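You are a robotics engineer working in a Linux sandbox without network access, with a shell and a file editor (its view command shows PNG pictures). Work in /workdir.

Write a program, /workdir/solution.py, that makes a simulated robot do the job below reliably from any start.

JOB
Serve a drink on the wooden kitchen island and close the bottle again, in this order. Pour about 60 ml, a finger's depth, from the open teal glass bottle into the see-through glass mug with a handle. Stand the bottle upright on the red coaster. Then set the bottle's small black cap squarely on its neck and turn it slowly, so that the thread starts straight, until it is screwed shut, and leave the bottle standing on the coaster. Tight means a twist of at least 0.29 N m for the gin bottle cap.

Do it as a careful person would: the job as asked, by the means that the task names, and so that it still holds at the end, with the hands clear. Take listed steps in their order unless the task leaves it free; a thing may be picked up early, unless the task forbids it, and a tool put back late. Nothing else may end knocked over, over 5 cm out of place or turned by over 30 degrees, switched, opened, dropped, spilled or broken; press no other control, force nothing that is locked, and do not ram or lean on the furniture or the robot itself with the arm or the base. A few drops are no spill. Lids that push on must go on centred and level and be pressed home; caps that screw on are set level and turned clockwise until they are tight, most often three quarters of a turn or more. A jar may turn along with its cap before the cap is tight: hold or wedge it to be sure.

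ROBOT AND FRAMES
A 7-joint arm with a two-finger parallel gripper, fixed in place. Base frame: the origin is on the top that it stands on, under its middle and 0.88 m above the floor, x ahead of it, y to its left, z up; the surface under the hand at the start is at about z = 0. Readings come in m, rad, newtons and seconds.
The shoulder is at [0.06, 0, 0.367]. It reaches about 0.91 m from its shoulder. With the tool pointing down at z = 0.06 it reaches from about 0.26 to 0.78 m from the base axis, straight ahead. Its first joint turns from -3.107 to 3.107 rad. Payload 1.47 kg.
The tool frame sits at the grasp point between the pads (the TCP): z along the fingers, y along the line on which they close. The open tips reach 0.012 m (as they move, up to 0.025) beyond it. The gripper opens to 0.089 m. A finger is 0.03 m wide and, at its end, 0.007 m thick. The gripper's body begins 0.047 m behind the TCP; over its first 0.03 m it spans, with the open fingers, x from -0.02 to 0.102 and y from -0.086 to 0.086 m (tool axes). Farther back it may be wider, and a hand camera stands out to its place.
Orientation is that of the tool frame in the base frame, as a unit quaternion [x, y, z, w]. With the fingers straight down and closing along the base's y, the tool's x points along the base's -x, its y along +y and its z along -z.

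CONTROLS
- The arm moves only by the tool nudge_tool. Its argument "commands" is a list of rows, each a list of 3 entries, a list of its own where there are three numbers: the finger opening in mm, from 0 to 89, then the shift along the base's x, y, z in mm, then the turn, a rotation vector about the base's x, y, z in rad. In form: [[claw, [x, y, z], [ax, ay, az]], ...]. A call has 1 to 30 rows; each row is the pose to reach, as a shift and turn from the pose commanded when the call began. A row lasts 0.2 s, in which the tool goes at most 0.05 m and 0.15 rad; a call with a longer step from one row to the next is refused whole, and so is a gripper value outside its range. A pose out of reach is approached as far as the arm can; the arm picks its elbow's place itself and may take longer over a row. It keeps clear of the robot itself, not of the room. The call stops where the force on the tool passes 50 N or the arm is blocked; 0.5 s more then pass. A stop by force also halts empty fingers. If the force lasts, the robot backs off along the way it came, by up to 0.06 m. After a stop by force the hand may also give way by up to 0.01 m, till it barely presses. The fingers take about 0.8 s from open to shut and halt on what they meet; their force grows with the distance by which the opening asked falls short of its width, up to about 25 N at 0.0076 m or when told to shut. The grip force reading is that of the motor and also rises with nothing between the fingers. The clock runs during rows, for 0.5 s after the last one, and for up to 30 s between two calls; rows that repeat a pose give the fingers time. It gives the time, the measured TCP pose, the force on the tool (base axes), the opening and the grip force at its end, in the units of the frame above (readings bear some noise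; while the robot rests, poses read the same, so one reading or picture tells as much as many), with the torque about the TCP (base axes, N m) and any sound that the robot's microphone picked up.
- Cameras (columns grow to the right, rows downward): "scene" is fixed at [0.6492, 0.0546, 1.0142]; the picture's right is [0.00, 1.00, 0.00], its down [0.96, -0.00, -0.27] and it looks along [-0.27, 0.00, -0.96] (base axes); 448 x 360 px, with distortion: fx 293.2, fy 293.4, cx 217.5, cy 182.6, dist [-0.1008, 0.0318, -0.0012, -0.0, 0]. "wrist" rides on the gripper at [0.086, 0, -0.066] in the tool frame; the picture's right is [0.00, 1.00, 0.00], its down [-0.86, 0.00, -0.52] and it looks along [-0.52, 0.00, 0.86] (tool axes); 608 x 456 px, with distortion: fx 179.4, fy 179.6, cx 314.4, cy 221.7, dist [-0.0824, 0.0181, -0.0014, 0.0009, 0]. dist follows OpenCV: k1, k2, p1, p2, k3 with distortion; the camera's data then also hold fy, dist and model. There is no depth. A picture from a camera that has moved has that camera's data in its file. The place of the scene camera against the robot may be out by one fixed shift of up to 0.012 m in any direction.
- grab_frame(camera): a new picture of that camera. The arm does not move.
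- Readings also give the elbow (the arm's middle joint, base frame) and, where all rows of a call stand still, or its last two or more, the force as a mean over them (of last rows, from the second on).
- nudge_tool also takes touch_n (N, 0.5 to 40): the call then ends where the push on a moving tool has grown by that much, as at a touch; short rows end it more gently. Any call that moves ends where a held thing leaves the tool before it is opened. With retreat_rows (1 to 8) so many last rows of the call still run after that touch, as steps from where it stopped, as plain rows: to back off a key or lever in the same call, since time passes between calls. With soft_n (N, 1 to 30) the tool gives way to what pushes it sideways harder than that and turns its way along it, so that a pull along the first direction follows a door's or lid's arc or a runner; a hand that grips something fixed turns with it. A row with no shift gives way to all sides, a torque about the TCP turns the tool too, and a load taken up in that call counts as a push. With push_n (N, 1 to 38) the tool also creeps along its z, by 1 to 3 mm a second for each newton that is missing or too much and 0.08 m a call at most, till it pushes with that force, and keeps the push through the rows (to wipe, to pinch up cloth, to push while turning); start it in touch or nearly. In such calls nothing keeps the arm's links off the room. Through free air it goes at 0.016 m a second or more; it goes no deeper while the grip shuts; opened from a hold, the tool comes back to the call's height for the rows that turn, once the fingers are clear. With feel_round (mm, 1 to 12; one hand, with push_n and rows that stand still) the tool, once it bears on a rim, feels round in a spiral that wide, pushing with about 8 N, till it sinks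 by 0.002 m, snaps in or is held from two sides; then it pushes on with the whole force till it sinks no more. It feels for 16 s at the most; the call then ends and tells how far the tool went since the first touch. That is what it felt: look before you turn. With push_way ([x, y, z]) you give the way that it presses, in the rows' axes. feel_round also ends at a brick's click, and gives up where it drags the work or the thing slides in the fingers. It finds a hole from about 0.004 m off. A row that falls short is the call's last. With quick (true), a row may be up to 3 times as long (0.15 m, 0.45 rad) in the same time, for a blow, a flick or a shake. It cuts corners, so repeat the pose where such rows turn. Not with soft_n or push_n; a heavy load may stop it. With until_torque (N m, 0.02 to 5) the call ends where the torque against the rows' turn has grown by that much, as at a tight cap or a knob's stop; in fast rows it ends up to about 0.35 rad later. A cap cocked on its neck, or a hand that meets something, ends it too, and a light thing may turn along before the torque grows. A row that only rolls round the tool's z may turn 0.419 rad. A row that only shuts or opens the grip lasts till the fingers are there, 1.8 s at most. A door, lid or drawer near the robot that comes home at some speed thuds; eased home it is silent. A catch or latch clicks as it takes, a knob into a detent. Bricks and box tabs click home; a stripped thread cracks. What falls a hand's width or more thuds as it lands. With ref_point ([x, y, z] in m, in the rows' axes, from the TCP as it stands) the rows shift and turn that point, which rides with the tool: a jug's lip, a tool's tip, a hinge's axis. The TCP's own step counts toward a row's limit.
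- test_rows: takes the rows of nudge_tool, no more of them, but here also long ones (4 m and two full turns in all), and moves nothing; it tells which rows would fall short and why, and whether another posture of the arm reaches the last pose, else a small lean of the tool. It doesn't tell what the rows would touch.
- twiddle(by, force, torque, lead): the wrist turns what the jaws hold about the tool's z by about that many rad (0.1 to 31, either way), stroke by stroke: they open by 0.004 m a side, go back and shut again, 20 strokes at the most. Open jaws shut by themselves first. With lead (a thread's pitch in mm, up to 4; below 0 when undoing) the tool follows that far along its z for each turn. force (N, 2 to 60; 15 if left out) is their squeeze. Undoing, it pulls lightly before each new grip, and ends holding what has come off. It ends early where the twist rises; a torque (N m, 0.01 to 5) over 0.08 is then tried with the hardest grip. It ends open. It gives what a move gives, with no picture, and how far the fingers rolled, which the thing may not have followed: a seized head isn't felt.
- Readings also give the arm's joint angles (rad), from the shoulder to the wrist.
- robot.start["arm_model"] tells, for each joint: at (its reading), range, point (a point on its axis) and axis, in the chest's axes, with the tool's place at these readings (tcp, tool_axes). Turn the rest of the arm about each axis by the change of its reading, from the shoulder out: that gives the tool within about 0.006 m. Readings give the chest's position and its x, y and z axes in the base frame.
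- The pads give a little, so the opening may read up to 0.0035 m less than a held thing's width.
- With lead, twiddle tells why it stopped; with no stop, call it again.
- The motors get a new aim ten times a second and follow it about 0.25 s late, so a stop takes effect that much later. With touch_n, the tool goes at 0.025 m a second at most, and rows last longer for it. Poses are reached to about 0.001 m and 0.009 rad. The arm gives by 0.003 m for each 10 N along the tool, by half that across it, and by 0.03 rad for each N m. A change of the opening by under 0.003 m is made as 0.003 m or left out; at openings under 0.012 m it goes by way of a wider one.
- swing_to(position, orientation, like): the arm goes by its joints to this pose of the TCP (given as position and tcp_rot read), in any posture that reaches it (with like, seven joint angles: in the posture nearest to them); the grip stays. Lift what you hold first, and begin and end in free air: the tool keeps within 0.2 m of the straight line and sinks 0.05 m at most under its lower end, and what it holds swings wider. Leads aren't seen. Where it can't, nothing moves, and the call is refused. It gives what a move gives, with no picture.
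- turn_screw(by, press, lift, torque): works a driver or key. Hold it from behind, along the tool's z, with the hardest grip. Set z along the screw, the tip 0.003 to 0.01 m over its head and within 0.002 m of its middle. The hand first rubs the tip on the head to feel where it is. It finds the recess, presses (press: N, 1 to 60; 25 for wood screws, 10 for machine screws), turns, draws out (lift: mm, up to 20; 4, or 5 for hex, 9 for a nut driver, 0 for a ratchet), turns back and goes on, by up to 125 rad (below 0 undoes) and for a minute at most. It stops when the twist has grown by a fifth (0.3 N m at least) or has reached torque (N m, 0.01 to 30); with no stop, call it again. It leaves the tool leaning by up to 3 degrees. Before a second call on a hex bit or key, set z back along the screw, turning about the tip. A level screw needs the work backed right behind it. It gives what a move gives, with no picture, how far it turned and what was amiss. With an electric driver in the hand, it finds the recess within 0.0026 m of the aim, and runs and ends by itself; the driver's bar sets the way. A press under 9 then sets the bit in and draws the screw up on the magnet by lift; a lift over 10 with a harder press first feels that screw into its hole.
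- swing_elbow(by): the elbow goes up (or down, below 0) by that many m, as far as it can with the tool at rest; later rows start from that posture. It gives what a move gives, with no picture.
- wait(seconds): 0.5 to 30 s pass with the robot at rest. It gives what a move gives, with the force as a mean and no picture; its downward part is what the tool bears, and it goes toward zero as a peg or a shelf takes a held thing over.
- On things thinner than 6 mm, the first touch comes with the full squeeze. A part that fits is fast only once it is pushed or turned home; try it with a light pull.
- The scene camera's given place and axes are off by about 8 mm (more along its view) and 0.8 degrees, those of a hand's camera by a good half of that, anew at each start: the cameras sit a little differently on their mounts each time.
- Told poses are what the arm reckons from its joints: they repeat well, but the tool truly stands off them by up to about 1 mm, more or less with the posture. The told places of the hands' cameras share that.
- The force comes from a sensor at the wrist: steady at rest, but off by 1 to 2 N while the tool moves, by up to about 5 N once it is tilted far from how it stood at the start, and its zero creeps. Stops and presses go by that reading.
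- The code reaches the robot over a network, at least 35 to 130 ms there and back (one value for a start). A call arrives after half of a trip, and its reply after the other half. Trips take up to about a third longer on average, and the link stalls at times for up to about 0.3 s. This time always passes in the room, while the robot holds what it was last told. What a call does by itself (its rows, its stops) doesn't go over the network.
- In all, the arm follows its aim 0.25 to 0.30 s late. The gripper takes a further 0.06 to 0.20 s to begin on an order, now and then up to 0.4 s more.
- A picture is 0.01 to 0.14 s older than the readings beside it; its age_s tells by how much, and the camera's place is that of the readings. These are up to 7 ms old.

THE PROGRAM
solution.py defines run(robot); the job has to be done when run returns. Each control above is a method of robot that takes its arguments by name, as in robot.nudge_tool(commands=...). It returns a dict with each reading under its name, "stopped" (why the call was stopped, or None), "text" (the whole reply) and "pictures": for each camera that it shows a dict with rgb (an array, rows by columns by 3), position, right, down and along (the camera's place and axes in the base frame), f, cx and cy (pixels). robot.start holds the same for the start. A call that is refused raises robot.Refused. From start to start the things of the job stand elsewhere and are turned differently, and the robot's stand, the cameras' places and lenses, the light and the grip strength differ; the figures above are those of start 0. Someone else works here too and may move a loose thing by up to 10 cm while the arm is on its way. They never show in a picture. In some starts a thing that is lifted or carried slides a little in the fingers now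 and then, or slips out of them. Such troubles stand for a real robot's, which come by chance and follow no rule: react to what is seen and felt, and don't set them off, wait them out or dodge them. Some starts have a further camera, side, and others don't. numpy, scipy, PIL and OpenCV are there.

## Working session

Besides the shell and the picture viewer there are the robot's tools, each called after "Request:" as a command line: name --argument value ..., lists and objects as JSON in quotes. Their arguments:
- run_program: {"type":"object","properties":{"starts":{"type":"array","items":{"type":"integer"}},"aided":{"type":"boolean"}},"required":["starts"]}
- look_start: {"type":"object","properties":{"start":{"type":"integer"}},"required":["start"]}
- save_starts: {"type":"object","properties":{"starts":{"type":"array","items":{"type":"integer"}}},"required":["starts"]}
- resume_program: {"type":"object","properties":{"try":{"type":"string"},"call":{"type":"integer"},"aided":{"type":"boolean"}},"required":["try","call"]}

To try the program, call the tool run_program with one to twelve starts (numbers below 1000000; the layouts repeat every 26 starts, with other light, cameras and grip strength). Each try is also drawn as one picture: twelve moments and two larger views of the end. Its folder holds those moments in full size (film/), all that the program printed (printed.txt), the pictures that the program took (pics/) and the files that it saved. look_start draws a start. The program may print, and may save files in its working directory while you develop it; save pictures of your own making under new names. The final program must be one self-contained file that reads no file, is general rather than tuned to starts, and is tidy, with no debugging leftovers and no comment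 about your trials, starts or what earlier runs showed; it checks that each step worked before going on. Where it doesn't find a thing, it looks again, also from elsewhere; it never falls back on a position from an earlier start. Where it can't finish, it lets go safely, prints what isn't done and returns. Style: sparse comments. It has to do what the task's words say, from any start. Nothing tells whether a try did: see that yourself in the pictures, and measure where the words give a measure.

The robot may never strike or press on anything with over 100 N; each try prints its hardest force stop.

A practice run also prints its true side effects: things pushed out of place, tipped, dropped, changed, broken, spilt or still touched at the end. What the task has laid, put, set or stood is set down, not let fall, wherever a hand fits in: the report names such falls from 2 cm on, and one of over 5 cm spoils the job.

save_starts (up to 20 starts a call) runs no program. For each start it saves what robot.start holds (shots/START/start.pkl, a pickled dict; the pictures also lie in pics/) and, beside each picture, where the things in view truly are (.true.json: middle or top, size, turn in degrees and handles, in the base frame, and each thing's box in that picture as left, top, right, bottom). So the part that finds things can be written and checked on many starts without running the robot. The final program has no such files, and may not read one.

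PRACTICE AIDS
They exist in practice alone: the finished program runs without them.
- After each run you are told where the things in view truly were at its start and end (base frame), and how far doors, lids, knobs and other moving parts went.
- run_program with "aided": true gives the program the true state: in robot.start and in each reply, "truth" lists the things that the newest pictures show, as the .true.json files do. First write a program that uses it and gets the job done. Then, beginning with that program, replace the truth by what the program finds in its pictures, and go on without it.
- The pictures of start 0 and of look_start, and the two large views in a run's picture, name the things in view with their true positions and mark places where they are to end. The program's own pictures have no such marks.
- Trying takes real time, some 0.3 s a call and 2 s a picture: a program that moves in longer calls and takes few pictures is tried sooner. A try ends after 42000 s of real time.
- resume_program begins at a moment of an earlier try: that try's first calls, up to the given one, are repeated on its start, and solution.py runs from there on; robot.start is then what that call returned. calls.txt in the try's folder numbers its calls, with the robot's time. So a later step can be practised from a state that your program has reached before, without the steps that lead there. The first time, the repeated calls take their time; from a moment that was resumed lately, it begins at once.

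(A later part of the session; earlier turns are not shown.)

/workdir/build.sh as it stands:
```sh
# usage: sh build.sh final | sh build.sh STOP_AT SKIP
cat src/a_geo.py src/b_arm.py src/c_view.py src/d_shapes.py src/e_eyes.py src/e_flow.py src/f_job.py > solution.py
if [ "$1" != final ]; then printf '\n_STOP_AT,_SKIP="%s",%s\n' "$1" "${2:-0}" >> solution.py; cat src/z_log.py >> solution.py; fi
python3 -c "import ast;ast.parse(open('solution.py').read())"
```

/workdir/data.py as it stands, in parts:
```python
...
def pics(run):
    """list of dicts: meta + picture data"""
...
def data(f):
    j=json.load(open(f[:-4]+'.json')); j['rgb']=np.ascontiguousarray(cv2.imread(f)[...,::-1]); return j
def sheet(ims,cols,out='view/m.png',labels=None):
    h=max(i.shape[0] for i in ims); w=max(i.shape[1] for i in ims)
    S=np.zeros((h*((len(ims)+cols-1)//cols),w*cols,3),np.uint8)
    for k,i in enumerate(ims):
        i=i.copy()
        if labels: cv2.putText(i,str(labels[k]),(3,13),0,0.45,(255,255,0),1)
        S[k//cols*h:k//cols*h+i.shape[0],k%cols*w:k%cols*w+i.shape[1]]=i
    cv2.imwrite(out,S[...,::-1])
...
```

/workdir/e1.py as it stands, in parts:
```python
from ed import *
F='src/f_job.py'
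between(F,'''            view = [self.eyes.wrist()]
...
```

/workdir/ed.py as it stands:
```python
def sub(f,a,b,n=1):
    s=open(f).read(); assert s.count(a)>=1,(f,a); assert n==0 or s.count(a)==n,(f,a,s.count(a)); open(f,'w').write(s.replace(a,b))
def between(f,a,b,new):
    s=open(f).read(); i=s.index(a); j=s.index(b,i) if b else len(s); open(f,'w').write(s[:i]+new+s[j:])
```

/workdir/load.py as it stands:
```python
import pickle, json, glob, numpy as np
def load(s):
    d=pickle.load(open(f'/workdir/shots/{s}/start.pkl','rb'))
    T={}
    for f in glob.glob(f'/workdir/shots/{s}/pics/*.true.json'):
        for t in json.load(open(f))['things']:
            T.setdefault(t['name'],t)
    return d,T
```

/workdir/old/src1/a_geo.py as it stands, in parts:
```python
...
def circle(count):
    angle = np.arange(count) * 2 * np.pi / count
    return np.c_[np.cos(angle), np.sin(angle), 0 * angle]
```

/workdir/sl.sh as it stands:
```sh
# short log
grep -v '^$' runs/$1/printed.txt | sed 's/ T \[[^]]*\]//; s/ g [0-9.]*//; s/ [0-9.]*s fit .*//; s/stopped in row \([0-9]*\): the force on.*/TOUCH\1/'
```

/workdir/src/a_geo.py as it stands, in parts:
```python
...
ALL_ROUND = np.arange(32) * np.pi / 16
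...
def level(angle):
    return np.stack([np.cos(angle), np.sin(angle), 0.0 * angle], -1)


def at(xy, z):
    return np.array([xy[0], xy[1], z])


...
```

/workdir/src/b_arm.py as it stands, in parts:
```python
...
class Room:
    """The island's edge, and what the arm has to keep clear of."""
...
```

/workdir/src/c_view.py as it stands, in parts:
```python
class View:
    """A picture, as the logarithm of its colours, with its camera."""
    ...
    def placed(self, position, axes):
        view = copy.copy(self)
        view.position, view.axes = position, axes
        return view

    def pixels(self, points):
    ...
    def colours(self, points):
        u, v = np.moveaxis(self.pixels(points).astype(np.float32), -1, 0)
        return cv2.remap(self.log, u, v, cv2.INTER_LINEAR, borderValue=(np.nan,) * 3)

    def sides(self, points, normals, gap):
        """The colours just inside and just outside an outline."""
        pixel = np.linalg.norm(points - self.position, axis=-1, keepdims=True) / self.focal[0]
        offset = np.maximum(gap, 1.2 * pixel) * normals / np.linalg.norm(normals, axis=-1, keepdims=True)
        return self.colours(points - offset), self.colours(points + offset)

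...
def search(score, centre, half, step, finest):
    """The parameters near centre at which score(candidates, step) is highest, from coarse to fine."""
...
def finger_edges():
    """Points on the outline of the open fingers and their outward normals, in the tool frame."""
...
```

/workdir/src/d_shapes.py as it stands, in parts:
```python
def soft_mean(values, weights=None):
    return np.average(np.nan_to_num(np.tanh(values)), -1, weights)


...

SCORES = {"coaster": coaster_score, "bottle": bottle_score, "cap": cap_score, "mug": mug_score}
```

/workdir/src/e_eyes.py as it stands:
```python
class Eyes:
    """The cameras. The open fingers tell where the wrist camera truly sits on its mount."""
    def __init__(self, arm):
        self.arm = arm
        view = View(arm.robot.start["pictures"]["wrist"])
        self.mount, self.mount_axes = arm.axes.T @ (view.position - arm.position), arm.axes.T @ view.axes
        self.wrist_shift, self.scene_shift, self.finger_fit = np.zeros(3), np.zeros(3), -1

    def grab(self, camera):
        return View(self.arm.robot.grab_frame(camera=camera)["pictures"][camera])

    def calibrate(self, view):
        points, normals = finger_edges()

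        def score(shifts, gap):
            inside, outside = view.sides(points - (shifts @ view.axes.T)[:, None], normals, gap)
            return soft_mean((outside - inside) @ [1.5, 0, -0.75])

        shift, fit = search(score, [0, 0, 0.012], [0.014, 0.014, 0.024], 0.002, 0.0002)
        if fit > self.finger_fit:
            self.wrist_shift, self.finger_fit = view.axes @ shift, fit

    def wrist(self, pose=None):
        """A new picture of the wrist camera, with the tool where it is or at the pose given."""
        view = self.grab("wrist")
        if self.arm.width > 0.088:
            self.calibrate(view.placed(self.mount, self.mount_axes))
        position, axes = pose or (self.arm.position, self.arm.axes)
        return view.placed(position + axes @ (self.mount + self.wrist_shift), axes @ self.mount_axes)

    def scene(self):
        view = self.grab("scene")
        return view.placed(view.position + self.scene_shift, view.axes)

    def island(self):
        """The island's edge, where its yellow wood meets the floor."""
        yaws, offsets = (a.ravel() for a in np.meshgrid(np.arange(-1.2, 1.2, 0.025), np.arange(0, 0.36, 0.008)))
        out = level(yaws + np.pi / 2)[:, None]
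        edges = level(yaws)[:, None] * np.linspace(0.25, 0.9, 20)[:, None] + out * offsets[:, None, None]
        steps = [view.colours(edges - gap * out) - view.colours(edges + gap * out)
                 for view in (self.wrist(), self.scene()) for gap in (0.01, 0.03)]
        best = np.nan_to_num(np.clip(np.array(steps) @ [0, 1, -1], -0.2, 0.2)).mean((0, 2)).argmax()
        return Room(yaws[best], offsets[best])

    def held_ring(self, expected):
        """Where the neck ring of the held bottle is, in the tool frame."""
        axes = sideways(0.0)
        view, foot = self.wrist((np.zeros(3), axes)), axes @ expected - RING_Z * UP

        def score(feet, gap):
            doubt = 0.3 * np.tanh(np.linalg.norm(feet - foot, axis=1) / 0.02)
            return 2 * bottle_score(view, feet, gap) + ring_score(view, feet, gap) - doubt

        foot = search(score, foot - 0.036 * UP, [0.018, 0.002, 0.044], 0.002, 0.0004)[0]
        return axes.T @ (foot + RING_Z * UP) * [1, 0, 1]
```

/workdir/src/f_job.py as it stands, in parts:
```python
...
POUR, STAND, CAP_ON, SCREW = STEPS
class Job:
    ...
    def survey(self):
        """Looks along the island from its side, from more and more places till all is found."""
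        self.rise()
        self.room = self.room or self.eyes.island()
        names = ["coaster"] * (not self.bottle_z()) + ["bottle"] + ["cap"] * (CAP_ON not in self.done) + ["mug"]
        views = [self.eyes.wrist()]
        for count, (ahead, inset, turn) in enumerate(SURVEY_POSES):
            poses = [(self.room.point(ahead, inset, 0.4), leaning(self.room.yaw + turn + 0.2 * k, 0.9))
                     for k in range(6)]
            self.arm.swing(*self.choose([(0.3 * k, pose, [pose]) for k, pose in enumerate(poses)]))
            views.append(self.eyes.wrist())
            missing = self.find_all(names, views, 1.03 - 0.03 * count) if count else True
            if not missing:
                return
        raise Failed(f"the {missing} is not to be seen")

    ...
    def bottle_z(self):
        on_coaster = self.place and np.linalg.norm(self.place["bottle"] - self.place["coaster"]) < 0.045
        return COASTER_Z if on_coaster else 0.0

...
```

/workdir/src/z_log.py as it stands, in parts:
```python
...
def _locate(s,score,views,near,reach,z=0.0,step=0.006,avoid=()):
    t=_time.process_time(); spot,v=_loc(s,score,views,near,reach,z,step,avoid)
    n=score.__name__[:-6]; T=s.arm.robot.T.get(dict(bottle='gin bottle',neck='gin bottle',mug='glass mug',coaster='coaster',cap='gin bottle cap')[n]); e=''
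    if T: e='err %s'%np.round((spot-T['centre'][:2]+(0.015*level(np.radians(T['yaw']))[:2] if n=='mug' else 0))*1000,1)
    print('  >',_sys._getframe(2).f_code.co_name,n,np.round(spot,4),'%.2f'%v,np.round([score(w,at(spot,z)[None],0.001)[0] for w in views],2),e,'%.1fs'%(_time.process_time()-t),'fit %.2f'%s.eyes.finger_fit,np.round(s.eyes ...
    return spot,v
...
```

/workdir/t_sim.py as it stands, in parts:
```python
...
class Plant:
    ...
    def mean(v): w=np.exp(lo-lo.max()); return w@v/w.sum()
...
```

View /workdir/runs/029_start200/film.png

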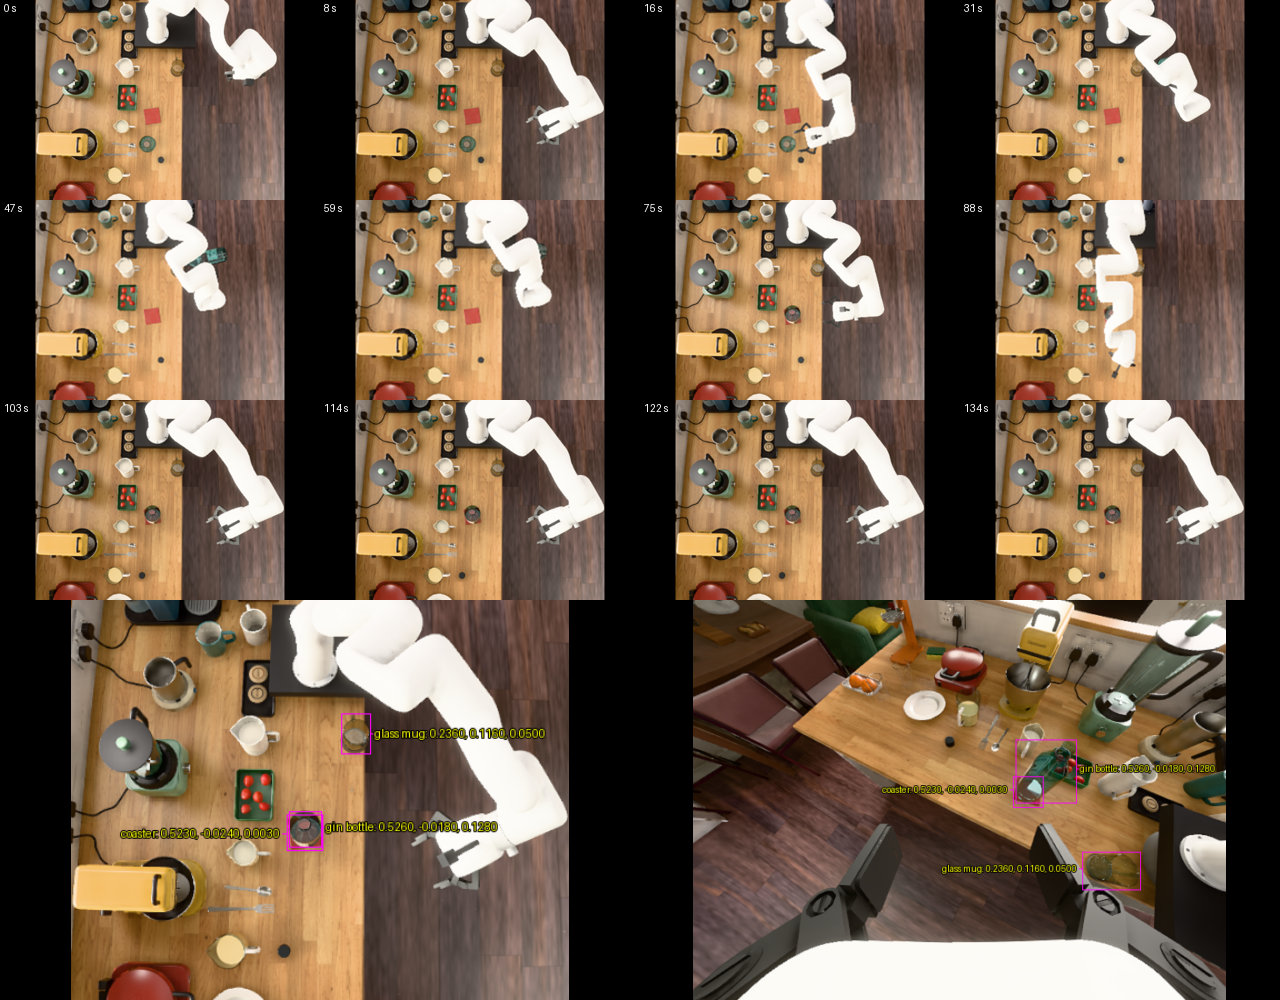

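View /workdir/runs/029_start207/film.png

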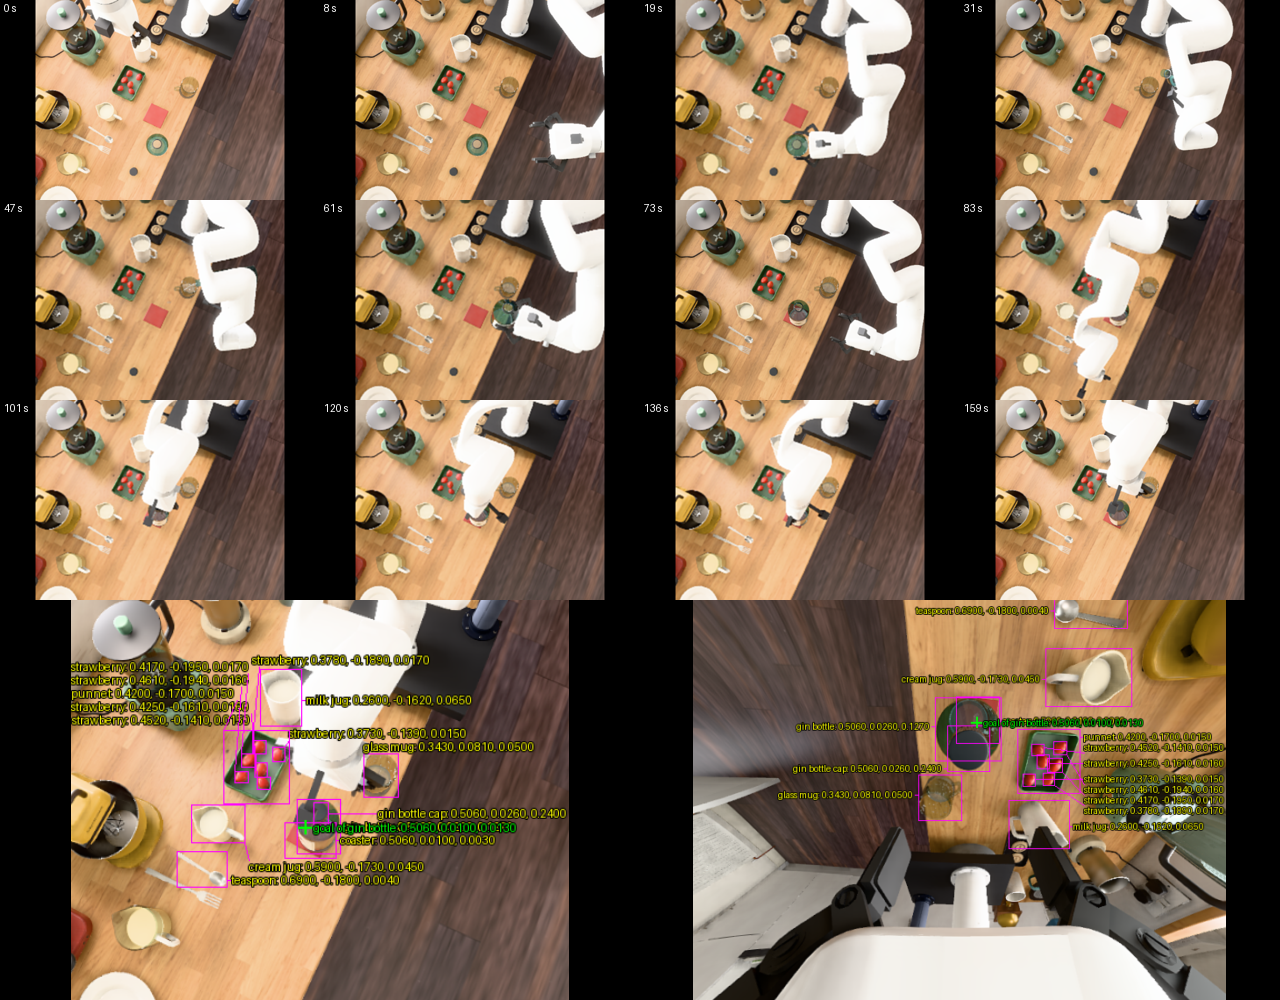

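```bash
cd /workdir && for r in runs/02[0-6]*; do sh sl.sh $(basename $r) | grep -E '> (survey|stand_bottle) coaster' | awk -v r=$(basename $r) '{sub(/.*coaster \[[^]]*\] /,""); printf "%s | ", $0} END{print r}' | sed 's/\[[-0-9. ]*\] err//g'; done | tail -60; ls runs/029_start207/pics | grep scene.png | tr '\n' ' '
```

```text
0.84  [2.1 1.1] | 0.87  [ -6.3 -10.9] | 0.69  [2.7 2.5] | 0.87  [1.7 1.1] | 020_start0
0.83  [ 2.2 -0.1] | 0.83  [ -1.4 -14.8] | 0.83  [1.9 3. ] | 0.83  [1.9 0.4] | 0.85  [2.3 1.9] | 0.84  [2.3 1.9] | 0.83  [1.9 3.1] | 0.83  [1.9 3.1] | 020_start11
0.77  [ 3.8 -2. ] | 0.85  [-14.2  -3. ] | 0.78  [3.8 0.1] | 0.85  [ 3.8 -1.4] | 020_start2
0.74  [-0.5  0.5] | 0.82  [17.5 -1.4] | 0.63  [1.2 0.5] | 0.82  [-0.2  0.5] | 0.62  [1.2 1. ] | 0.83  [1.2 0.1] | 0.62  [1.2 1.6] | 0.82  [1.2 1.6] | 0.61  [0.1 0.5] | 0.83  [1.1 1.9] | 020_start5
0.79  [-1.8 -0.2] | 0.83  [  5.6 -20.6] | 0.78  [-0.1 -0.2] | 0.83  [-1.6 -0.2] | 0.78  [ 1.  -1.3] | 0.83  [-0.4  0.1] | 0.78  [ 1.  -1.3] | 0.83  [ 1.  -1.3] | 020_start7
0.85  [ 0.2 -1.3] | 0.90  [3.6 9.2] | 0.80  [ 0.5 -2.2] | 0.88  [-0.7 -2.2] | 0.79  [ 1.6 -3.3] | 0.88  [ 0.4 -1.4] | 0.80  [ 1.6 -2.2] | 0.88  [ 1.6 -3.4] | 020_start9
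0.83  [2.1 1.1] | 0.87  [ -6.3 -10.9] | 0.84  [2.1 0.3] | 021_start0
0.80  [-0.2 -1.9] | 0.88  [-13.8  20.8] | 0.88  [-0.2 -1.9] | 021_start1
0.84  [ 2.8 -3.6] | 0.84  [16.  15.1] | 0.85  [ 2.8 -4.4] | 0.82  [ 2.8 -3. ] | 021_start15
0.58  [ 2.8 -0.2] | 0.87  [ 5.1 16.7] | 0.85  [2.3 0.4] | 021_start23
0.77  [ 2.9 -1.8] | 0.87  [12.5 13.6] | 0.85  [ 2.9 -2.6] | 021_start3
0.85  [-0.7  0.4] | 0.87  [-21.  -7.] | 0.81  [1.2 1.9] | 0.87  [-0.2  0.4] | 0.85  [1.2 1.9] | 021_start4
0.84  [ 2.  -2.8] | 0.84  [16.1 15. ] | 0.82  [ 2.  -2.8] | 022_start15
0.77  [ 3.8 -0.9] | 0.85  [-14.2  -3.3] | 0.84  [ 3.8 -0.9] | 022_start2
0.77  [4.9 0.6] | 0.84  [-1.9 -1. ] | 0.82  [ 5.5 -0. ] | 022_start20
0.75  [-1.6  0.6] | 0.82  [17.3 -1.4] | 0.82  [-1.6  0.6] | 022_start5
0.69  [1.1 2. ] | 0.81  [-4.9 -5. ] | 0.80  [1.1 2. ] | 022_start6
0.79  [-0.7 -0.2] | 0.83  [  6.3 -20.6] | 0.85  [-1.5  2. ] | 022_start7
0.78  [ 1.  -1.7] | 0.80  [ 5.9 -7.8] | 0.81  [ 1.  -1.7] | 022_start8
0.85  [ 0.5 -1.3] | 0.90  [2.9 9.2] | 0.87  [ 0.5 -1.3] | 022_start9
0.84  [2.1 1.1] | 0.87  [ -6.3 -10.9] | 0.87  [2.1 1.9] | 023_start0
0.59  [-2.9 14.7] | 0.88  [4.5 2.7] | 0.74  [-7.1 17.2] | 0.82  [-2.1 14.8] | 0.86  [-7.1 17.2] | 023_start10
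0.78  [ 0.8 -1. ] | 0.88  [-13.6   7.4] | 0.87  [ 0.8 -1.8] | 023_start13
0.82  [0.7 0.2] | 0.85  [3.1 1.7] | 0.80  [ 1.6 -1. ] | 023_start16
0.75  [1.8 0.9] | 0.78  [19.8  1.4] | 0.81  [1.8 3.1] | 023_start17
0.67  [ 2.9 -1.9] | 0.75  [-16.    4.1] | 0.75  [ 2.9 -1.5] | 023_start18
0.75  [ 4.1 -0.1] | 0.84  [ -5.5 -11.2] | 0.86  [ 4.1 -0.1] | 023_start21
0.70  [ 1.5 -1.4] | 0.83  [-12.5  15.6] | 0.78  [ 1.5 -1.4] | 023_start22
0.58  [ 2.8 -0.2] | 0.87  [ 5.1 16.7] | 0.84  [ 2.8 -0.2] | 023_start23
0.84  [-3.3 -1.1] | 0.87  [ 0.2 -7.2] | 0.84  [-4.1 -1.1] | 023_start24
0.78  [ 1.7 -0.1] | 0.81  [-12.9  -7.2] | 0.82  [2.6 1.1] | 023_start25
0.75  [ 3.6 -0.1] | 0.85  [-10.8   6.9] | 0.81  [ 2.8 -1.3] | 023_start32
024_start17
024_start21
0.75  [1.3 0.9] | 0.78  [20.2  1.4] | 0.81  [0.4 3.1] | 025_start17
0.70  [ 1.4 -2.5] | 0.83  [-12.5  14.9] | 0.78  [ 1.5 -1.7] | 025_start22
0.84  [-3.3 -1.1] | 0.87  [ 0.2 -7.2] | 0.84  [-4.5 -1.1] | 025_start24
0.84  [-3.3 -1.1] | 0.87  [ 0.2 -7.2] | 0.84  [-4.5 -1.1] | 026_start24
0.82  [3.1 1.7] | 0.86  [ 5.8 -7.9] | 0.77  [5.1 0.3] | 0.86  [4.1 1.7] | 0.75  [6.2 0.3] | 0.86  [4.8 0.3] | 0.87  [6.2 1.5] | 026_start50
0.76  [ 1.6 -1.2] | 0.83  [19.6 -2.2] | 0.85  [ 1.6 -0.4] | 026_start52
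0.80  [-0.1 -0.8] | 0.86  [-4.7 -7.8] | 0.52  [-0.1 -0.8] | 0.86  [-0.1 -0.8] | 0.84  [-0.1 -0.8] | 026_start53
0.78  [4.3 3.8] | 0.89  [  8.5 -20.1] | 0.87  [4.3 3.8] | 026_start54
0.75  [-2.1  0.5] | 0.88  [-6.7  7.4] | 0.86  [-2.1  0.5] | 026_start55
0.79  [0.1 0.5] | 0.84  [  8.  -17.7] | 0.70  [1.2 1.9] | 0.84  [0.2 0.5] | 0.69  [2.4 1.9] | 0.83  [1.4 1.9] | 0.68  [2.3 1.6] | 0.83  [2.4 2.5] | 0.82  [2.3 0.8] | 026_start57
0.71  [ 2.6 -0.3] | 0.87  [-24.9  -4.6] | 0.44  [ 5.7 -0.2] | 0.74  [ 4.6 -2.7] | 0.84  [ 3.1 -0.4] | 0.84  [ 4.6 -3.7] | 026_start58
0.78  [1.  3.2] | 0.85  [19.  -7.4] | 0.82  [0.2 4. ] | 026_start59
0.70  [-11.9 -11.7] | 0.88  [-3.5 17.3] | 0.87  [ -8.  -10.9] | 0.87  [-11.6 -10.9] | 0.77  [-1.  -3.9] | 0.88  [ -8.4 -11.3] | 0.77  [-1.  -3.9] | 0.88  [-1.  -3.9] | 0.88  [-1.  -3.9] | 026_start60
000_scene.png 002_scene.png 008_scene.png 010_scene.png 029_scene.png 033_scene.png 062_scene.png 073_scene.png 
```

```bash
cd /workdir && ls runs/029_start207/pics | grep png | head -12 | tr '\n' ' '; cat > t_co.py <<'E'
for f in 'a_geo b_arm c_view d_shapes e_eyes e_flow f_job'.split(): exec(open('src/%s.py'%f).read())
import data as D, glob, sys
ims=[]
for run,c in (('029_start207',(0.505,0.01)),('029_start210',(0.514,0.028)),('029_start203',(0.54,-0.038)),('026_start60',None)):
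    if c is None: c=D.pics('runs/'+run)[-1]['truth']['coaster']['centre'][:2]
    fs=sorted(glob.glob('runs/%s/pics/*wrist.png'%run))[2:5]
    for f in fs:
        d=D.data(f); v=View(d); im=d['rgb'].copy()
        u=v.pixels(at(c,0.006)); S=4; x0,y0=int(u[0])-45,int(u[1])-35
        im=cv2.warpAffine(im,np.float32([[S,0,-S*x0],[0,S,-S*y0]]),(90*S,70*S))
        for r in (0.043,0.065):
            for p in v.pixels(at(c,0.006)+r*level(ALL_ROUND)): cv2.circle(im,(int((p[0]-x0)*S),int((p[1]-y0)*S)),1,(0,255,255),-1)
        ims.append(im)
D.sheet(ims,3)
E
python3 t_co.py
```

```text
000_scene.png 000_wrist.png 001_wrist.png 002_scene.png 003_wrist.png 005_wrist.png 007_wrist.png 008_scene.png 010_scene.png 012_wrist.png 014_wrist.png 019_wrist.png 
```

View /workdir/view/m.png

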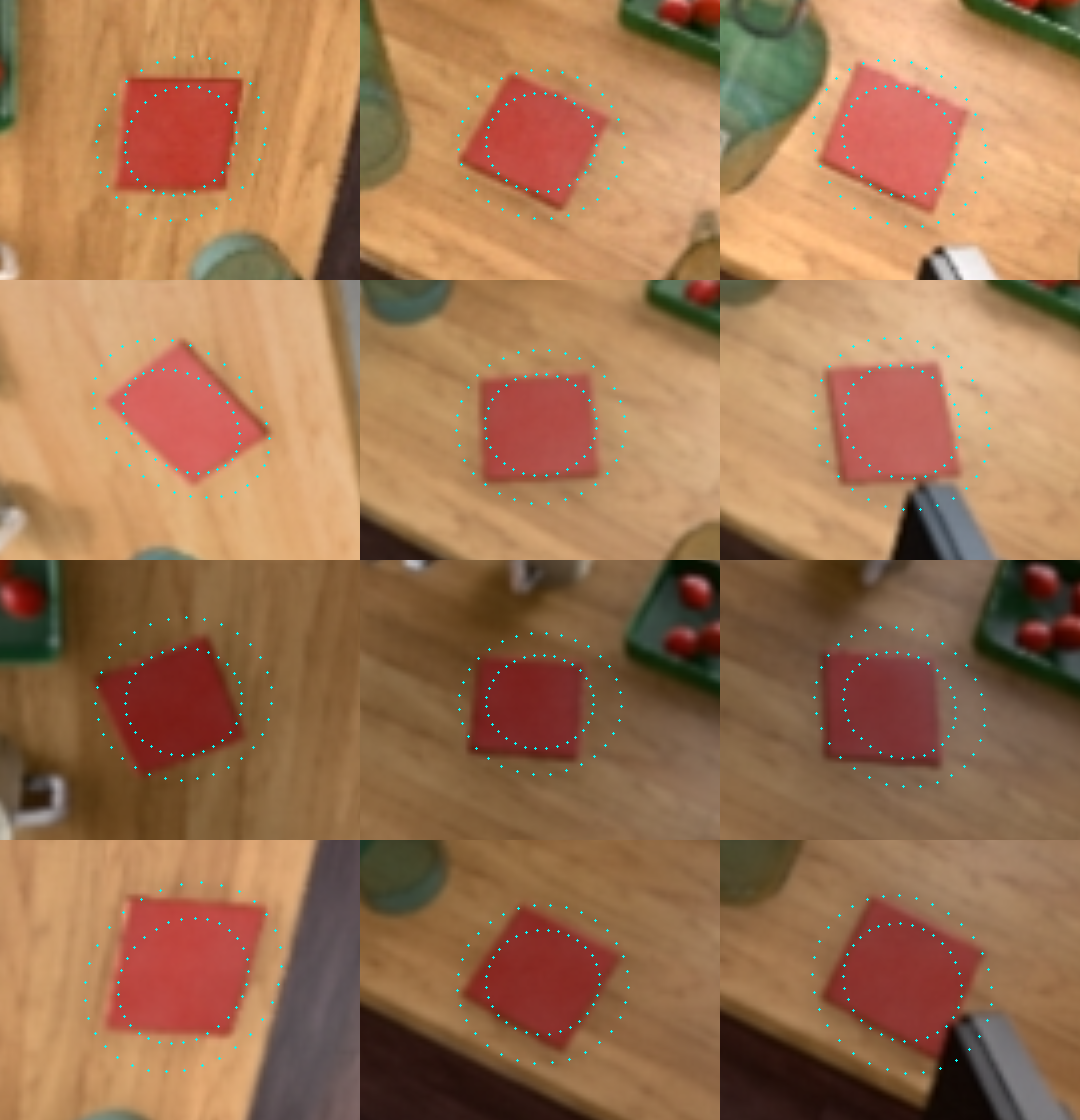

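```bash
cd /workdir && cat > t_cal2.py <<'E'
for f in 'a_geo b_arm c_view d_shapes e_eyes e_flow f_job'.split(): exec(open('src/%s.py'%f).read())
import data as D, glob, sys, json
np.set_printoptions(precision=1,suppress=True,linewidth=200)
from load import load
d0,_=load(0); ax=Rotation.from_quat(d0['tcp_rot']).as_matrix(); v0=View(d0['pictures']['wrist'])
M,MA=ax.T@(v0.position-d0['position']),ax.T@v0.axes
for run in sys.argv[1:]:
    print(run)
    for f in sorted(glob.glob('runs/%s/pics/*wrist.png'%run))[1:9]:
        e=Eyes.__new__(Eyes); e.finger_fit=-1
        e.calibrate(View(D.data(f)).placed(M,MA)); print('  ',f[-13:],'%.2f'%e.finger_fit,e.wrist_shift*1000,'cam',MA.T@e.wrist_shift*1000)
E
python3 t_cal2.py 029_start207 029_start210 029_start203 026_start60 023_start10
```

```text
029_start207
   001_wrist.png 0.26 [-2.2 -0.3 17.9] cam [-0.3 -7.4 16.4]
   003_wrist.png 0.26 [-2.2 -0.3 20.8] cam [-0.3 -8.8 18.9]
   005_wrist.png 0.22 [ 2.6 -2.  -2.1] cam [-2.  -1.1 -3.1]
   007_wrist.png 0.21 [ 5.4 -3.7 -5.1] cam [-3.6 -2.  -7.2]
   012_wrist.png 0.43 [-1.1  0.   2.1] cam [-0.  -0.2  2.4]
   014_wrist.png 0.54 [-0.9  0.2  2.5] cam [ 0.2 -0.5  2.6]
   019_wrist.png 0.41 [ 2.2  1.9 -4.1] cam [ 1.9  0.2 -4.7]
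   022_wrist.png 0.38 [ 2.5  1.7 -3.5] cam [ 1.7 -0.3 -4.3]
029_start210
   001_wrist.png 0.57 [ 4.5  3.  -7.8] cam [ 3.   0.2 -9. ]
   003_wrist.png 0.57 [ 4.5  3.  -7.8] cam [ 3.   0.2 -9. ]
   006_wrist.png 0.34 [ 4.3  2.7 -7.8] cam [ 2.7  0.3 -8.9]
   008_wrist.png 0.33 [ 4.   2.8 -7.6] cam [ 2.8  0.5 -8.6]
   013_wrist.png 0.47 [ 4.1  2.9 -7.8] cam [ 2.9  0.5 -8.8]
   015_wrist.png 0.52 [ 4.   2.8 -7.8] cam [ 2.8  0.6 -8.8]
   020_wrist.png 0.32 [12.6  6.3  9.8] cam [  6.3 -15.9   1.9]
   023_wrist.png 0.33 [12.7  6.3  9.9] cam [  6.3 -16.    1.9]
029_start203
   001_wrist.png 0.35 [ 7.5  6.8 -2. ] cam [ 6.8 -5.3 -5.6]
   003_wrist.png 0.35 [ 7.5  6.8 -2.1] cam [ 6.8 -5.3 -5.7]
   005_wrist.png 0.23 [ 7.7  5.4 -3.3] cam [ 5.4 -4.9 -6.8]
   008_wrist.png 0.22 [ 7.7  5.3 -3.5] cam [ 5.3 -4.8 -7. ]
   013_wrist.png 0.35 [ 7.7  5.5 -2.6] cam [ 5.5 -5.2 -6.2]
   015_wrist.png 0.28 [ 8.3  5.3 -3.3] cam [ 5.3 -5.4 -7.1]
   020_wrist.png 0.20 [8.4 3.3 9.1] cam [  3.3 -11.9   3.4]
   023_wrist.png 0.21 [8.1 3.2 9.6] cam [  3.2 -12.    4. ]
026_start60
   001_wrist.png 0.34 [ 10.2  13.  -10.5] cam [ 13.   -3.3 -14.3]
   003_wrist.png 0.34 [ 10.2  13.  -10.5] cam [ 13.   -3.3 -14.3]
   005_wrist.png 0.33 [-5.2  4.5  3.8] cam [4.5 2.5 5.9]
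   008_wrist.png 0.30 [-5.2  4.5  3.8] cam [4.5 2.5 5.9]
   011_wrist.png 0.28 [ 1.4  8.6 -2.7] cam [ 8.6  0.2 -3. ]
   016_wrist.png 0.52 [-4.7  4.4  4. ] cam [4.4 2.  5.8]
   019_wrist.png 0.53 [-4.7  4.6  3.9] cam [4.6 2.  5.7]
   024_wrist.png 0.34 [12.7  9.3  4.9] cam [  9.3 -13.4  -2.3]
023_start10
   001_wrist.png 0.32 [-18.9   2.6   2.6] cam [ 2.6 14.8 12. ]
   003_wrist.png 0.31 [-19.    2.6   2.6] cam [ 2.6 14.9 12.1]
   005_wrist.png 0.30 [-4.1  0.   7.4] cam [-0.  -0.3  8.4]
   008_wrist.png 0.31 [-3.8 -0.1  6.7] cam [-0.1 -0.2  7.7]
   011_wrist.png 0.24 [ 2.3  3.9 -0.8] cam [ 3.9 -1.6 -1.9]
   016_wrist.png 0.40 [-4.  -0.3  6.2] cam [-0.3  0.2  7.3]
   018_wrist.png 0.49 [-3.8 -0.2  6.5] cam [-0.2 -0.1  7.6]
   026_wrist.png 0.36 [ 1.7 -0.8 -3.8] cam [-0.8  0.5 -4.1]
```

```bash
cd /workdir && cat > t_cal3.py <<'E'
for f in 'a_geo b_arm c_view d_shapes e_eyes e_flow f_job'.split(): exec(open('src/%s.py'%f).read())
import data as D, glob, sys, json, os
np.set_printoptions(precision=1,suppress=True,linewidth=200)
from load import load
d0,_=load(0); ax=Rotation.from_quat(d0['tcp_rot']).as_matrix(); v0=View(d0['pictures']['wrist'])
M,MA=ax.T@(v0.position-d0['position']),ax.T@v0.axes
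points,normals=finger_edges()
def cal(views):
    def score(shifts,gap):
        t=0
        for view in views:
            inside,outside=view.sides(points-(shifts@MA.T)[:,None],normals,gap); t=t+soft_mean((outside-inside)@[1.5,0,-0.75])
        return t/len(views)
    s,f=search(score,[0,0,0.012],[0.014,0.014,0.024],0.002,0.0002); return MA@s,f
seen=set(); R=[]
for run in sorted(glob.glob('runs/02[0-69]*')):
    st=run.split('start')[1]
    if st in seen: continue
    seen.add(st)
    fs=[f for f in sorted(glob.glob(run+'/pics/*.png')) if '/000_' not in f]
    sc=[i for i,f in enumerate(fs) if 'scene' in f]
    if len(sc)<3: continue
    sv=[f for f in fs[2:sc[1]]]; ap=[f for f in fs[sc[2]:] if 'wrist' in f][:2]
    V=[View(D.data(f)).placed(M,MA) for f in sv+ap]; n=len(sv)
    single=[cal([v]) for v in V]
    best=max(single,key=lambda a:a[1]); bs=max(single[:n],key=lambda a:a[1]); js=cal(V[:n]); ja=cal(V)
    e=[1000*np.linalg.norm(a[0]-best[0]) for a in (bs,js,ja)]; R.append(e)
    print(run[5:],'best %.2f'%best[1],best[0]*1000,'survey best/joint, all joint',np.array(e),'approach',np.array([1000*np.linalg.norm(a[0]-best[0]) for a in single[n:]]))
print(np.percentile(R,[50,80,90,100],axis=0))
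E
python3 t_cal3.py
```

```text
020_start0 best 0.57 [ 0.9 -4.8 -2.1] survey best/joint, all joint [0.3 0.5 0.2] approach [0.  0.2]
020_start11 best 0.48 [-2.3  2.7  5.6] survey best/joint, all joint [1.5 1.7 0.6] approach [0.6 0. ]
020_start2 best 0.49 [1.1 1.9 2.2] survey best/joint, all joint [0.  0.1 0.3] approach [0.5 0.6]
020_start5 best 0.34 [ 0.  -1.2 -4.5] survey best/joint, all joint [0.  0.  0.4] approach [1.1 0.5]
020_start7 best 0.51 [ 1.9 -2.   2.8] survey best/joint, all joint [0.  0.3 0.2] approach [0.4 0.2]
020_start9 best 0.41 [-3.   2.8 10.7] survey best/joint, all joint [0.  0.9 0.7] approach [0.7 0.4]
021_start1 best 0.40 [-13.6   3.4  15.5] survey best/joint, all joint [0.2 0.4 0.2] approach [0.3 0. ]
021_start15 best 0.48 [ 4.4 -1.5 -0.7] survey best/joint, all joint [0.4 0.7 0.3] approach [0.2 0. ]
021_start23 best 0.45 [-7.6  0.2  9.1] survey best/joint, all joint [0.3 0.2 0.2] approach [0.2 0. ]
021_start3 best 0.39 [ 2.   0.2 -3.2] survey best/joint, all joint [0.6 0.3 0.2] approach [0.  0.5]
021_start4 best 0.41 [-2.4  6.2 12. ] survey best/joint, all joint [24.6  0.5  0.3] approach [2.7 0. ]
022_start20 best 0.47 [ 4.7 -4.1 -4.8] survey best/joint, all joint [11.6  3.3  2.3] approach [2.2 0. ]
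022_start6 best 0.54 [-0.3  0.5 -3.4] survey best/joint, all joint [0.7 0.3 0.3] approach [0.5 0. ]
022_start8 best 0.40 [-9.7 -1.5 12.7] survey best/joint, all joint [0.7 0.4 0.4] approach [0.4 0. ]
023_start10 best 0.49 [-3.8 -0.2  6.5] survey best/joint, all joint [16.   0.4  0.1] approach [0.4 0. ]
023_start13 best 0.47 [ 2.2  1.4 -8.2] survey best/joint, all joint [1.5 1.2 0.7] approach [0.5 0. ]
023_start16 best 0.52 [-4.5  2.4  8.4] survey best/joint, all joint [0.3 0.3 0.3] approach [0.3 0. ]
023_start17 best 0.53 [4.  2.1 0.9] survey best/joint, all joint [0.2 0.1 0.2] approach [0.  0.5]
023_start18 best 0.41 [-0.8 -3.1  2.4] survey best/joint, all joint [0.  0.3 0.2] approach [0.6 0.7]
023_start21 best 0.57 [-1.7  1.7  0.1] survey best/joint, all joint [0.  0.2 0.2] approach [0.3 0.2]
023_start22 best 0.48 [-1.5 -2.9 -3.8] survey best/joint, all joint [0.3 0.4 0.3] approach [1.6 0. ]
023_start24 best 0.48 [ 7.3 -1.  -1.2] survey best/joint, all joint [0.5 0.8 0.2] approach [0.5 0. ]
023_start25 best 0.45 [ 1.2 -2.6 -2.2] survey best/joint, all joint [0.8 0.6 0.3] approach [0.4 0. ]
023_start32 best 0.62 [ 4.1 -3.2 -5.1] survey best/joint, all joint [0.8 0.6 0.1] approach [0.2 0. ]
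026_start50 best 0.49 [-3.5  1.3 -1.3] survey best/joint, all joint [0.4 0.8 0.2] approach [0.4 0. ]
026_start52 best 0.51 [-0.2 -1.   4.5] survey best/joint, all joint [0.  1.  0.5] approach [0.3 0.6]
026_start53 best 0.50 [ 3.2 -1.9 -3.4] survey best/joint, all joint [0.4 0.4 0.2] approach [0.4 0. ]
026_start54 best 0.51 [-1.2  7.3  3.2] survey best/joint, all joint [0.3 0.1 0.2] approach [0.  0.4]
026_start55 best 0.50 [ 1.2  1.8 -5.2] survey best/joint, all joint [0.4 0.5 0.2] approach [0.  0.1]
026_start57 best 0.52 [-3.3  3.5  4.6] survey best/joint, all joint [0.  0.2 0.3] approach [0.3 0.4]
026_start58 best 0.55 [-2.8  2.1  0.4] survey best/joint, all joint [0.  0.2 0.4] approach [0.7 0.6]
026_start59 best 0.46 [ 0.1 -2.4  3.1] survey best/joint, all joint [0.9 0.4 0.4] approach [0.5 0. ]
026_start60 best 0.53 [-4.7  4.6  3.9] survey best/joint, all joint [22.3  0.5  0.4] approach [0.3 0. ]
029_start200 best 0.42 [-8.3  3.3  8.3] survey best/joint, all joint [0.  0.4 0.4] approach [0.4 0.4]
029_start201 best 0.46 [-5.  -1.3 12.1] survey best/joint, all joint [0.2 0.3 0.1] approach [0.  0.3]
029_start202 best 0.54 [ 4.3  1.7 -0.9] survey best/joint, all joint [0.6 0.3 0.2] approach [0.2 0. ]
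029_start203 best 0.35 [ 7.7  5.5 -2.6] survey best/joint, all joint [1.4 2.3 0.2] approach [0.  0.9]
029_start204 best 0.42 [-8.4  0.1  1.8] survey best/joint, all joint [1.2 0.8 0.1] approach [0.6 0. ]
029_start205 best 0.48 [-2.   3.5  5.2] survey best/joint, all joint [0.  0.3 0.7] approach [0.9 1.2]
029_start206 best 0.58 [-3.  -2.  -5.1] survey best/joint, all joint [0.  0.4 0.5] approach [0.8 0.8]
029_start207 best 0.54 [-0.9  0.2  2.5] survey best/joint, all joint [18.3  1.6  0.5] approach [0.4 0. ]
029_start208 best 0.55 [-4.9 -2.3  2.9] survey best/joint, all joint [0.  0.2 0.3] approach [0.1 0.8]
029_start209 best 0.50 [ 3.5  4.2 -0.8] survey best/joint, all joint [0.  0.3 0.5] approach [0.3 0.5]
029_start210 best 0.57 [ 4.5  3.  -7.8] survey best/joint, all joint [0.  0.3 0.4] approach [0.4 0.5]
029_start211 best 0.50 [-4.   4.3 -3.4] survey best/joint, all joint [0.3 0.2 0.2] approach [0.  0.2]
[[ 0.3  0.4  0.3]
 [ 0.9  0.8  0.5]
 [ 7.6  1.1  0.5]
 [24.6  3.3  2.3]]
```

```bash
cd /workdir && python3 - <<'E'
from ed import *
f='src/e_eyes.py'
sub(f,'''        self.wrist_shift, self.scene_shift, self.finger_fit = np.zeros(3), np.zeros(3), -1
''','''        self.wrist_shift, self.scene_shift, self.finger_views = np.zeros(3), np.zeros(3), []
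''')
between(f,'    def calibrate(self, view):','    def scene(self):','''    def calibrate(self):
        """Fits the fingers in all pictures that show them open, and puts those pictures' places right."""
        points, normals = finger_edges()
        views = [view.placed(self.mount, self.mount_axes) for view in self.finger_views]

        def score(shifts, gap):
            shifted = points - (shifts @ self.mount_axes.T)[:, None]
            inside, outside = np.concatenate([view.sides(shifted, normals, gap) for view in views], 2)
            return soft_mean((outside - inside) @ [1.5, 0, -0.75])

        shift = search(score, [0, 0, 0.012], [0.014, 0.014, 0.024], 0.002, 0.0002)[0]
        for view in self.finger_views:
            view.position = view.position + view.axes @ (shift - self.wrist_shift)
        self.wrist_shift = shift

    def wrist(self, pose=None):
        """A new picture of the wrist camera, with the tool where it is or at the pose given."""
        position, axes = pose or (self.arm.position, self.arm.axes)
        mount = self.mount + self.mount_axes @ self.wrist_shift
        view = self.grab("wrist").placed(position + axes @ mount, axes @ self.mount_axes)
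        if self.arm.width > 0.088 and len(self.finger_views) < 6:
            self.finger_views.append(view)
            self.calibrate()
        return view

''')
sub(f,'''    def island(self):''','''    def island(self, views):''')
sub(f,'''for view in (self.wrist(), self.scene()) for gap''','''for view in views for gap''')
f='src/f_job.py'
sub(f,'''        self.room = self.room or self.eyes.island()
        names = ["coaster"] * (not self.bottle_z()) + ["bottle"] + ["cap"] * (CAP_ON not in self.done) + ["mug"]
        views = [self.eyes.wrist()]
''','''        views = [self.eyes.wrist()]
        self.room = self.room or find_island(views + [self.eyes.scene()])
        names = ["coaster"] * (not self.bottle_z()) + ["bottle"] + ["cap"] * (CAP_ON not in self.done) + ["mug"]
''')
s=open('src/e_eyes.py').read(); i=s.index('    def island(self, views):'); j=s.index('    def held_ring')
open('src/e_eyes.py','w').write(s[:i]+s[j:])
sub('src/d_shapes.py','''SCORES = {''','''def find_island(views):
    """The island's edge, where its yellow wood meets the floor."""
    yaws, offsets = (a.ravel() for a in np.meshgrid(np.arange(-1.2, 1.2, 0.025), np.arange(0, 0.36, 0.008)))
    out = level(yaws + np.pi / 2)[:, None]
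    edges = level(yaws)[:, None] * np.linspace(0.25, 0.9, 20)[:, None] + out * offsets[:, None, None]
    steps = [view.colours(edges - gap * out) - view.colours(edges + gap * out)
             for view in views for gap in (0.01, 0.03)]
    best = np.nan_to_num(np.clip(np.array(steps) @ [0, 1, -1], -0.2, 0.2)).mean((0, 2)).argmax()
    return Room(yaws[best], offsets[best])


SCORES = {''')
sub('src/z_log.py',"'fit %.2f'%s.eyes.finger_fit,np.round(s.eyes.wrist_shift*1000,1)","'fit 0',np.round(s.eyes.mount_axes@s.eyes.wrist_shift*1000,1)")
E
cat > t_sd.py <<'E'
import re,glob,subprocess,numpy as np
np.set_printoptions(precision=1,suppress=True)
for run in sorted(glob.glob('runs/02[1-6]*')):
    L=open(run+'/printed.txt').read().splitlines(); aim=None; B=None; prev=None
    for i,l in enumerate(L):
        m=re.search(r'stand_bottle coaster \[([^]]*)\].*err \[([^]]*)\]',l)
        if m: aim=np.array(m.group(1).split(),float); ce=np.array(m.group(2).split(),float)
        m=re.search(r' B\[([^]]*)\]',l)
        if m: B=np.array(m.group(1).split(','),float)
        m=re.search(r'#\d+ nudge \S+ \[([^]]*)\]',l)
        if m: P=np.array(m.group(1).split(','),float)
        if '> ring' in l: ring=l[8:]
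        if 'stand_bottle bottle' in l and aim is not None:
            w=B[:2]-P[:2]; w/=np.linalg.norm(w); e=(B[:2]-aim)*1000
            print(run[5:],'coaster err',ce,'set-down along/across',np.array([e@w,e@[-w[1],w[0]]]),'ring',ring,re.search(r'err.*?\]',l).group(0))
E
python3 t_sd.py
```

```text
021_start0 coaster err [2.1 0.3] set-down along/across [-0.7 -0.1] ring  [90.4 -0.  -1.9] err [0.9 1.9]
021_start1 coaster err [-0.2 -1.9] set-down along/across [-4.9  0.7] ring  [104.3   0.    3.9] err [-0.5 -1.8]
021_start23 coaster err [2.3 0.4] set-down along/across [-1.4 -0.3] ring  [94.  0.  1.] err [1.  1.4]
021_start3 coaster err [ 2.9 -2.6] set-down along/across [-2.7  0.1] ring  [99.9 -0.  -0.6] err [ 2.9 -0.8]
021_start4 coaster err [1.2 1.9] set-down along/across [-8.6  1.1] ring  [93.8  0.   0.6] err [-0.9  2.8]
022_start15 coaster err [ 2.  -2.8] set-down along/across [-4.1 -1.4] ring  [99.8  0.  -1.3] err [-1.5 -1.5]
022_start2 coaster err [ 3.8 -0.9] set-down along/across [-1.9 -0.7] ring  [99.6  0.   0.6] err [ 1.6 -1.9]
022_start20 coaster err [ 5.5 -0. ] set-down along/across [2.5 0.2] ring  [98.8  0.   1.3] err [-1.4 -1.9]
022_start5 coaster err [-1.6  0.6] set-down along/across [-4.1  1.7] ring  [99.  0.  1.] err [ 0.2 -2.9]
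022_start6 coaster err [1.1 2. ] set-down along/across [-4.   0.6] ring  [98.2  0.   2.4] err [ 2.1 -2. ]
022_start7 coaster err [-1.5  2. ] set-down along/across [-6.   1.4] ring  [96.8  0.   0.1] err [-2.3 -1.8]
022_start8 coaster err [ 1.  -1.7] set-down along/across [ 1.  -1.3] ring  [100.    0.    2.2] err [-0.9  2.3]
022_start9 coaster err [ 0.5 -1.3] set-down along/across [-5.5  0.5] ring  [99.6  0.  -0.8] err [ 0.7 -0.5]
023_start0 coaster err [2.1 1.9] set-down along/across [ 5.  -0.5] ring  [93.6  0.   3.6] err [ 0.3 -0.9]
023_start10 coaster err [-7.1 17.2] set-down along/across [4.3 0.8] ring  [87.4  0.   0.9] err [-0.3 -0.8]
023_start13 coaster err [ 0.8 -1.8] set-down along/across [-0.8  0.3] ring  [99.2  0.   1.7] err [-0.2 -3.8]
023_start16 coaster err [ 1.6 -1. ] set-down along/across [-2.4 -1. ] ring  [99.  0. -1.] err [ 2.3 -0. ]
023_start17 coaster err [1.8 3.1] set-down along/across [ 2.6 -0.8] ring  [100.    0.    5.6] err [-2.3 -1.8]
023_start18 coaster err [ 2.9 -1.5] set-down along/across [-3.5 -0.7] ring  [99.6  0.   0.5] err [ 0.9 -3.3]
023_start21 coaster err [ 4.1 -0.1] set-down along/across [-0.3 -1.1] ring  [99.9  0.   1.9] err [ 1.9 -0.5]
023_start22 coaster err [ 1.5 -1.4] set-down along/across [-1.5 -0.1] ring  [99.2 -0.  -1. ] err [ 1.3 -1.8]
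023_start23 coaster err [ 2.8 -0.2] set-down along/across [ 7.8 -0.3] ring  [91.6  0.   0.8] err [1.1 0.5]
023_start24 coaster err [-4.1 -1.1] set-down along/across [-5.1 -0.2] ring  [100.8   0.   -0.3] err [-1.9 -0.1]
023_start25 coaster err [2.6 1.1] set-down along/across [-3.9 -0.4] ring  [94.8  0.  -1.9] err [ 0.7 -0.1]
023_start32 coaster err [ 2.8 -1.3] set-down along/across [-2.2  0.6] ring  [87.6 -0.  -1.9] err [1.  0.3]
025_start17 coaster err [0.4 3.1] set-down along/across [-2.  -0.2] ring  [98.7  0.   1.4] err [-2.  -1.4]
025_start22 coaster err [ 1.5 -1.7] set-down along/across [1.4 0.2] ring  [100.1   0.    1.3] err [ 1.6 -3.1]
025_start24 coaster err [-4.5 -1.1] set-down along/across [-5.1 -0.8] ring  [101.6   0.   -1.8] err [-2.1 -0.8]
026_start24 coaster err [-4.5 -1.1] set-down along/across [-2.1  0.4] ring  [101.5   0.   -1. ] err [-2.4 -1.1]
026_start50 coaster err [6.2 1.5] set-down along/across [ 4.5 -1.1] ring  [84.4  0.   0.1] err [ 0.4 -1.5]
026_start52 coaster err [ 1.6 -0.4] set-down along/across [1.5 1.6] ring  [94.8  0.   2.9] err [-1.3 -2.6]
026_start53 coaster err [-0.1 -0.8] set-down along/across [ 5.2 -0.8] ring  [89.6 -0.  -3.8] err [ 1.7 -0.6]
026_start54 coaster err [4.3 3.8] set-down along/across [-0.2 -0.3] ring  [93.2 -0.   4.2] err [ 3.3 -0.2]
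026_start55 coaster err [-2.1  0.5] set-down along/across [-3.2  1.4] ring  [98.8  0.  -0.3] err [-0.1 -0.7]
026_start57 coaster err [2.3 0.8] set-down along/across [-2.4 -0.7] ring  [99.6  0.   2.6] err [ 1.4 -1. ]
026_start58 coaster err [ 4.6 -3.7] set-down along/across [2.3 0.2] ring  [98.2  0.   0.2] err [ 1.9 -1.3]
026_start59 coaster err [0.2 4. ] set-down along/across [ 2.  -0.1] ring  [84.3  0.  -0.1] err [-1. -1.]
026_start60 coaster err [-1.  -3.9] set-down along/across [-0.9  0.2] ring  [100.2  -0.   -0.2] err [ 1.2 -0.5]
```

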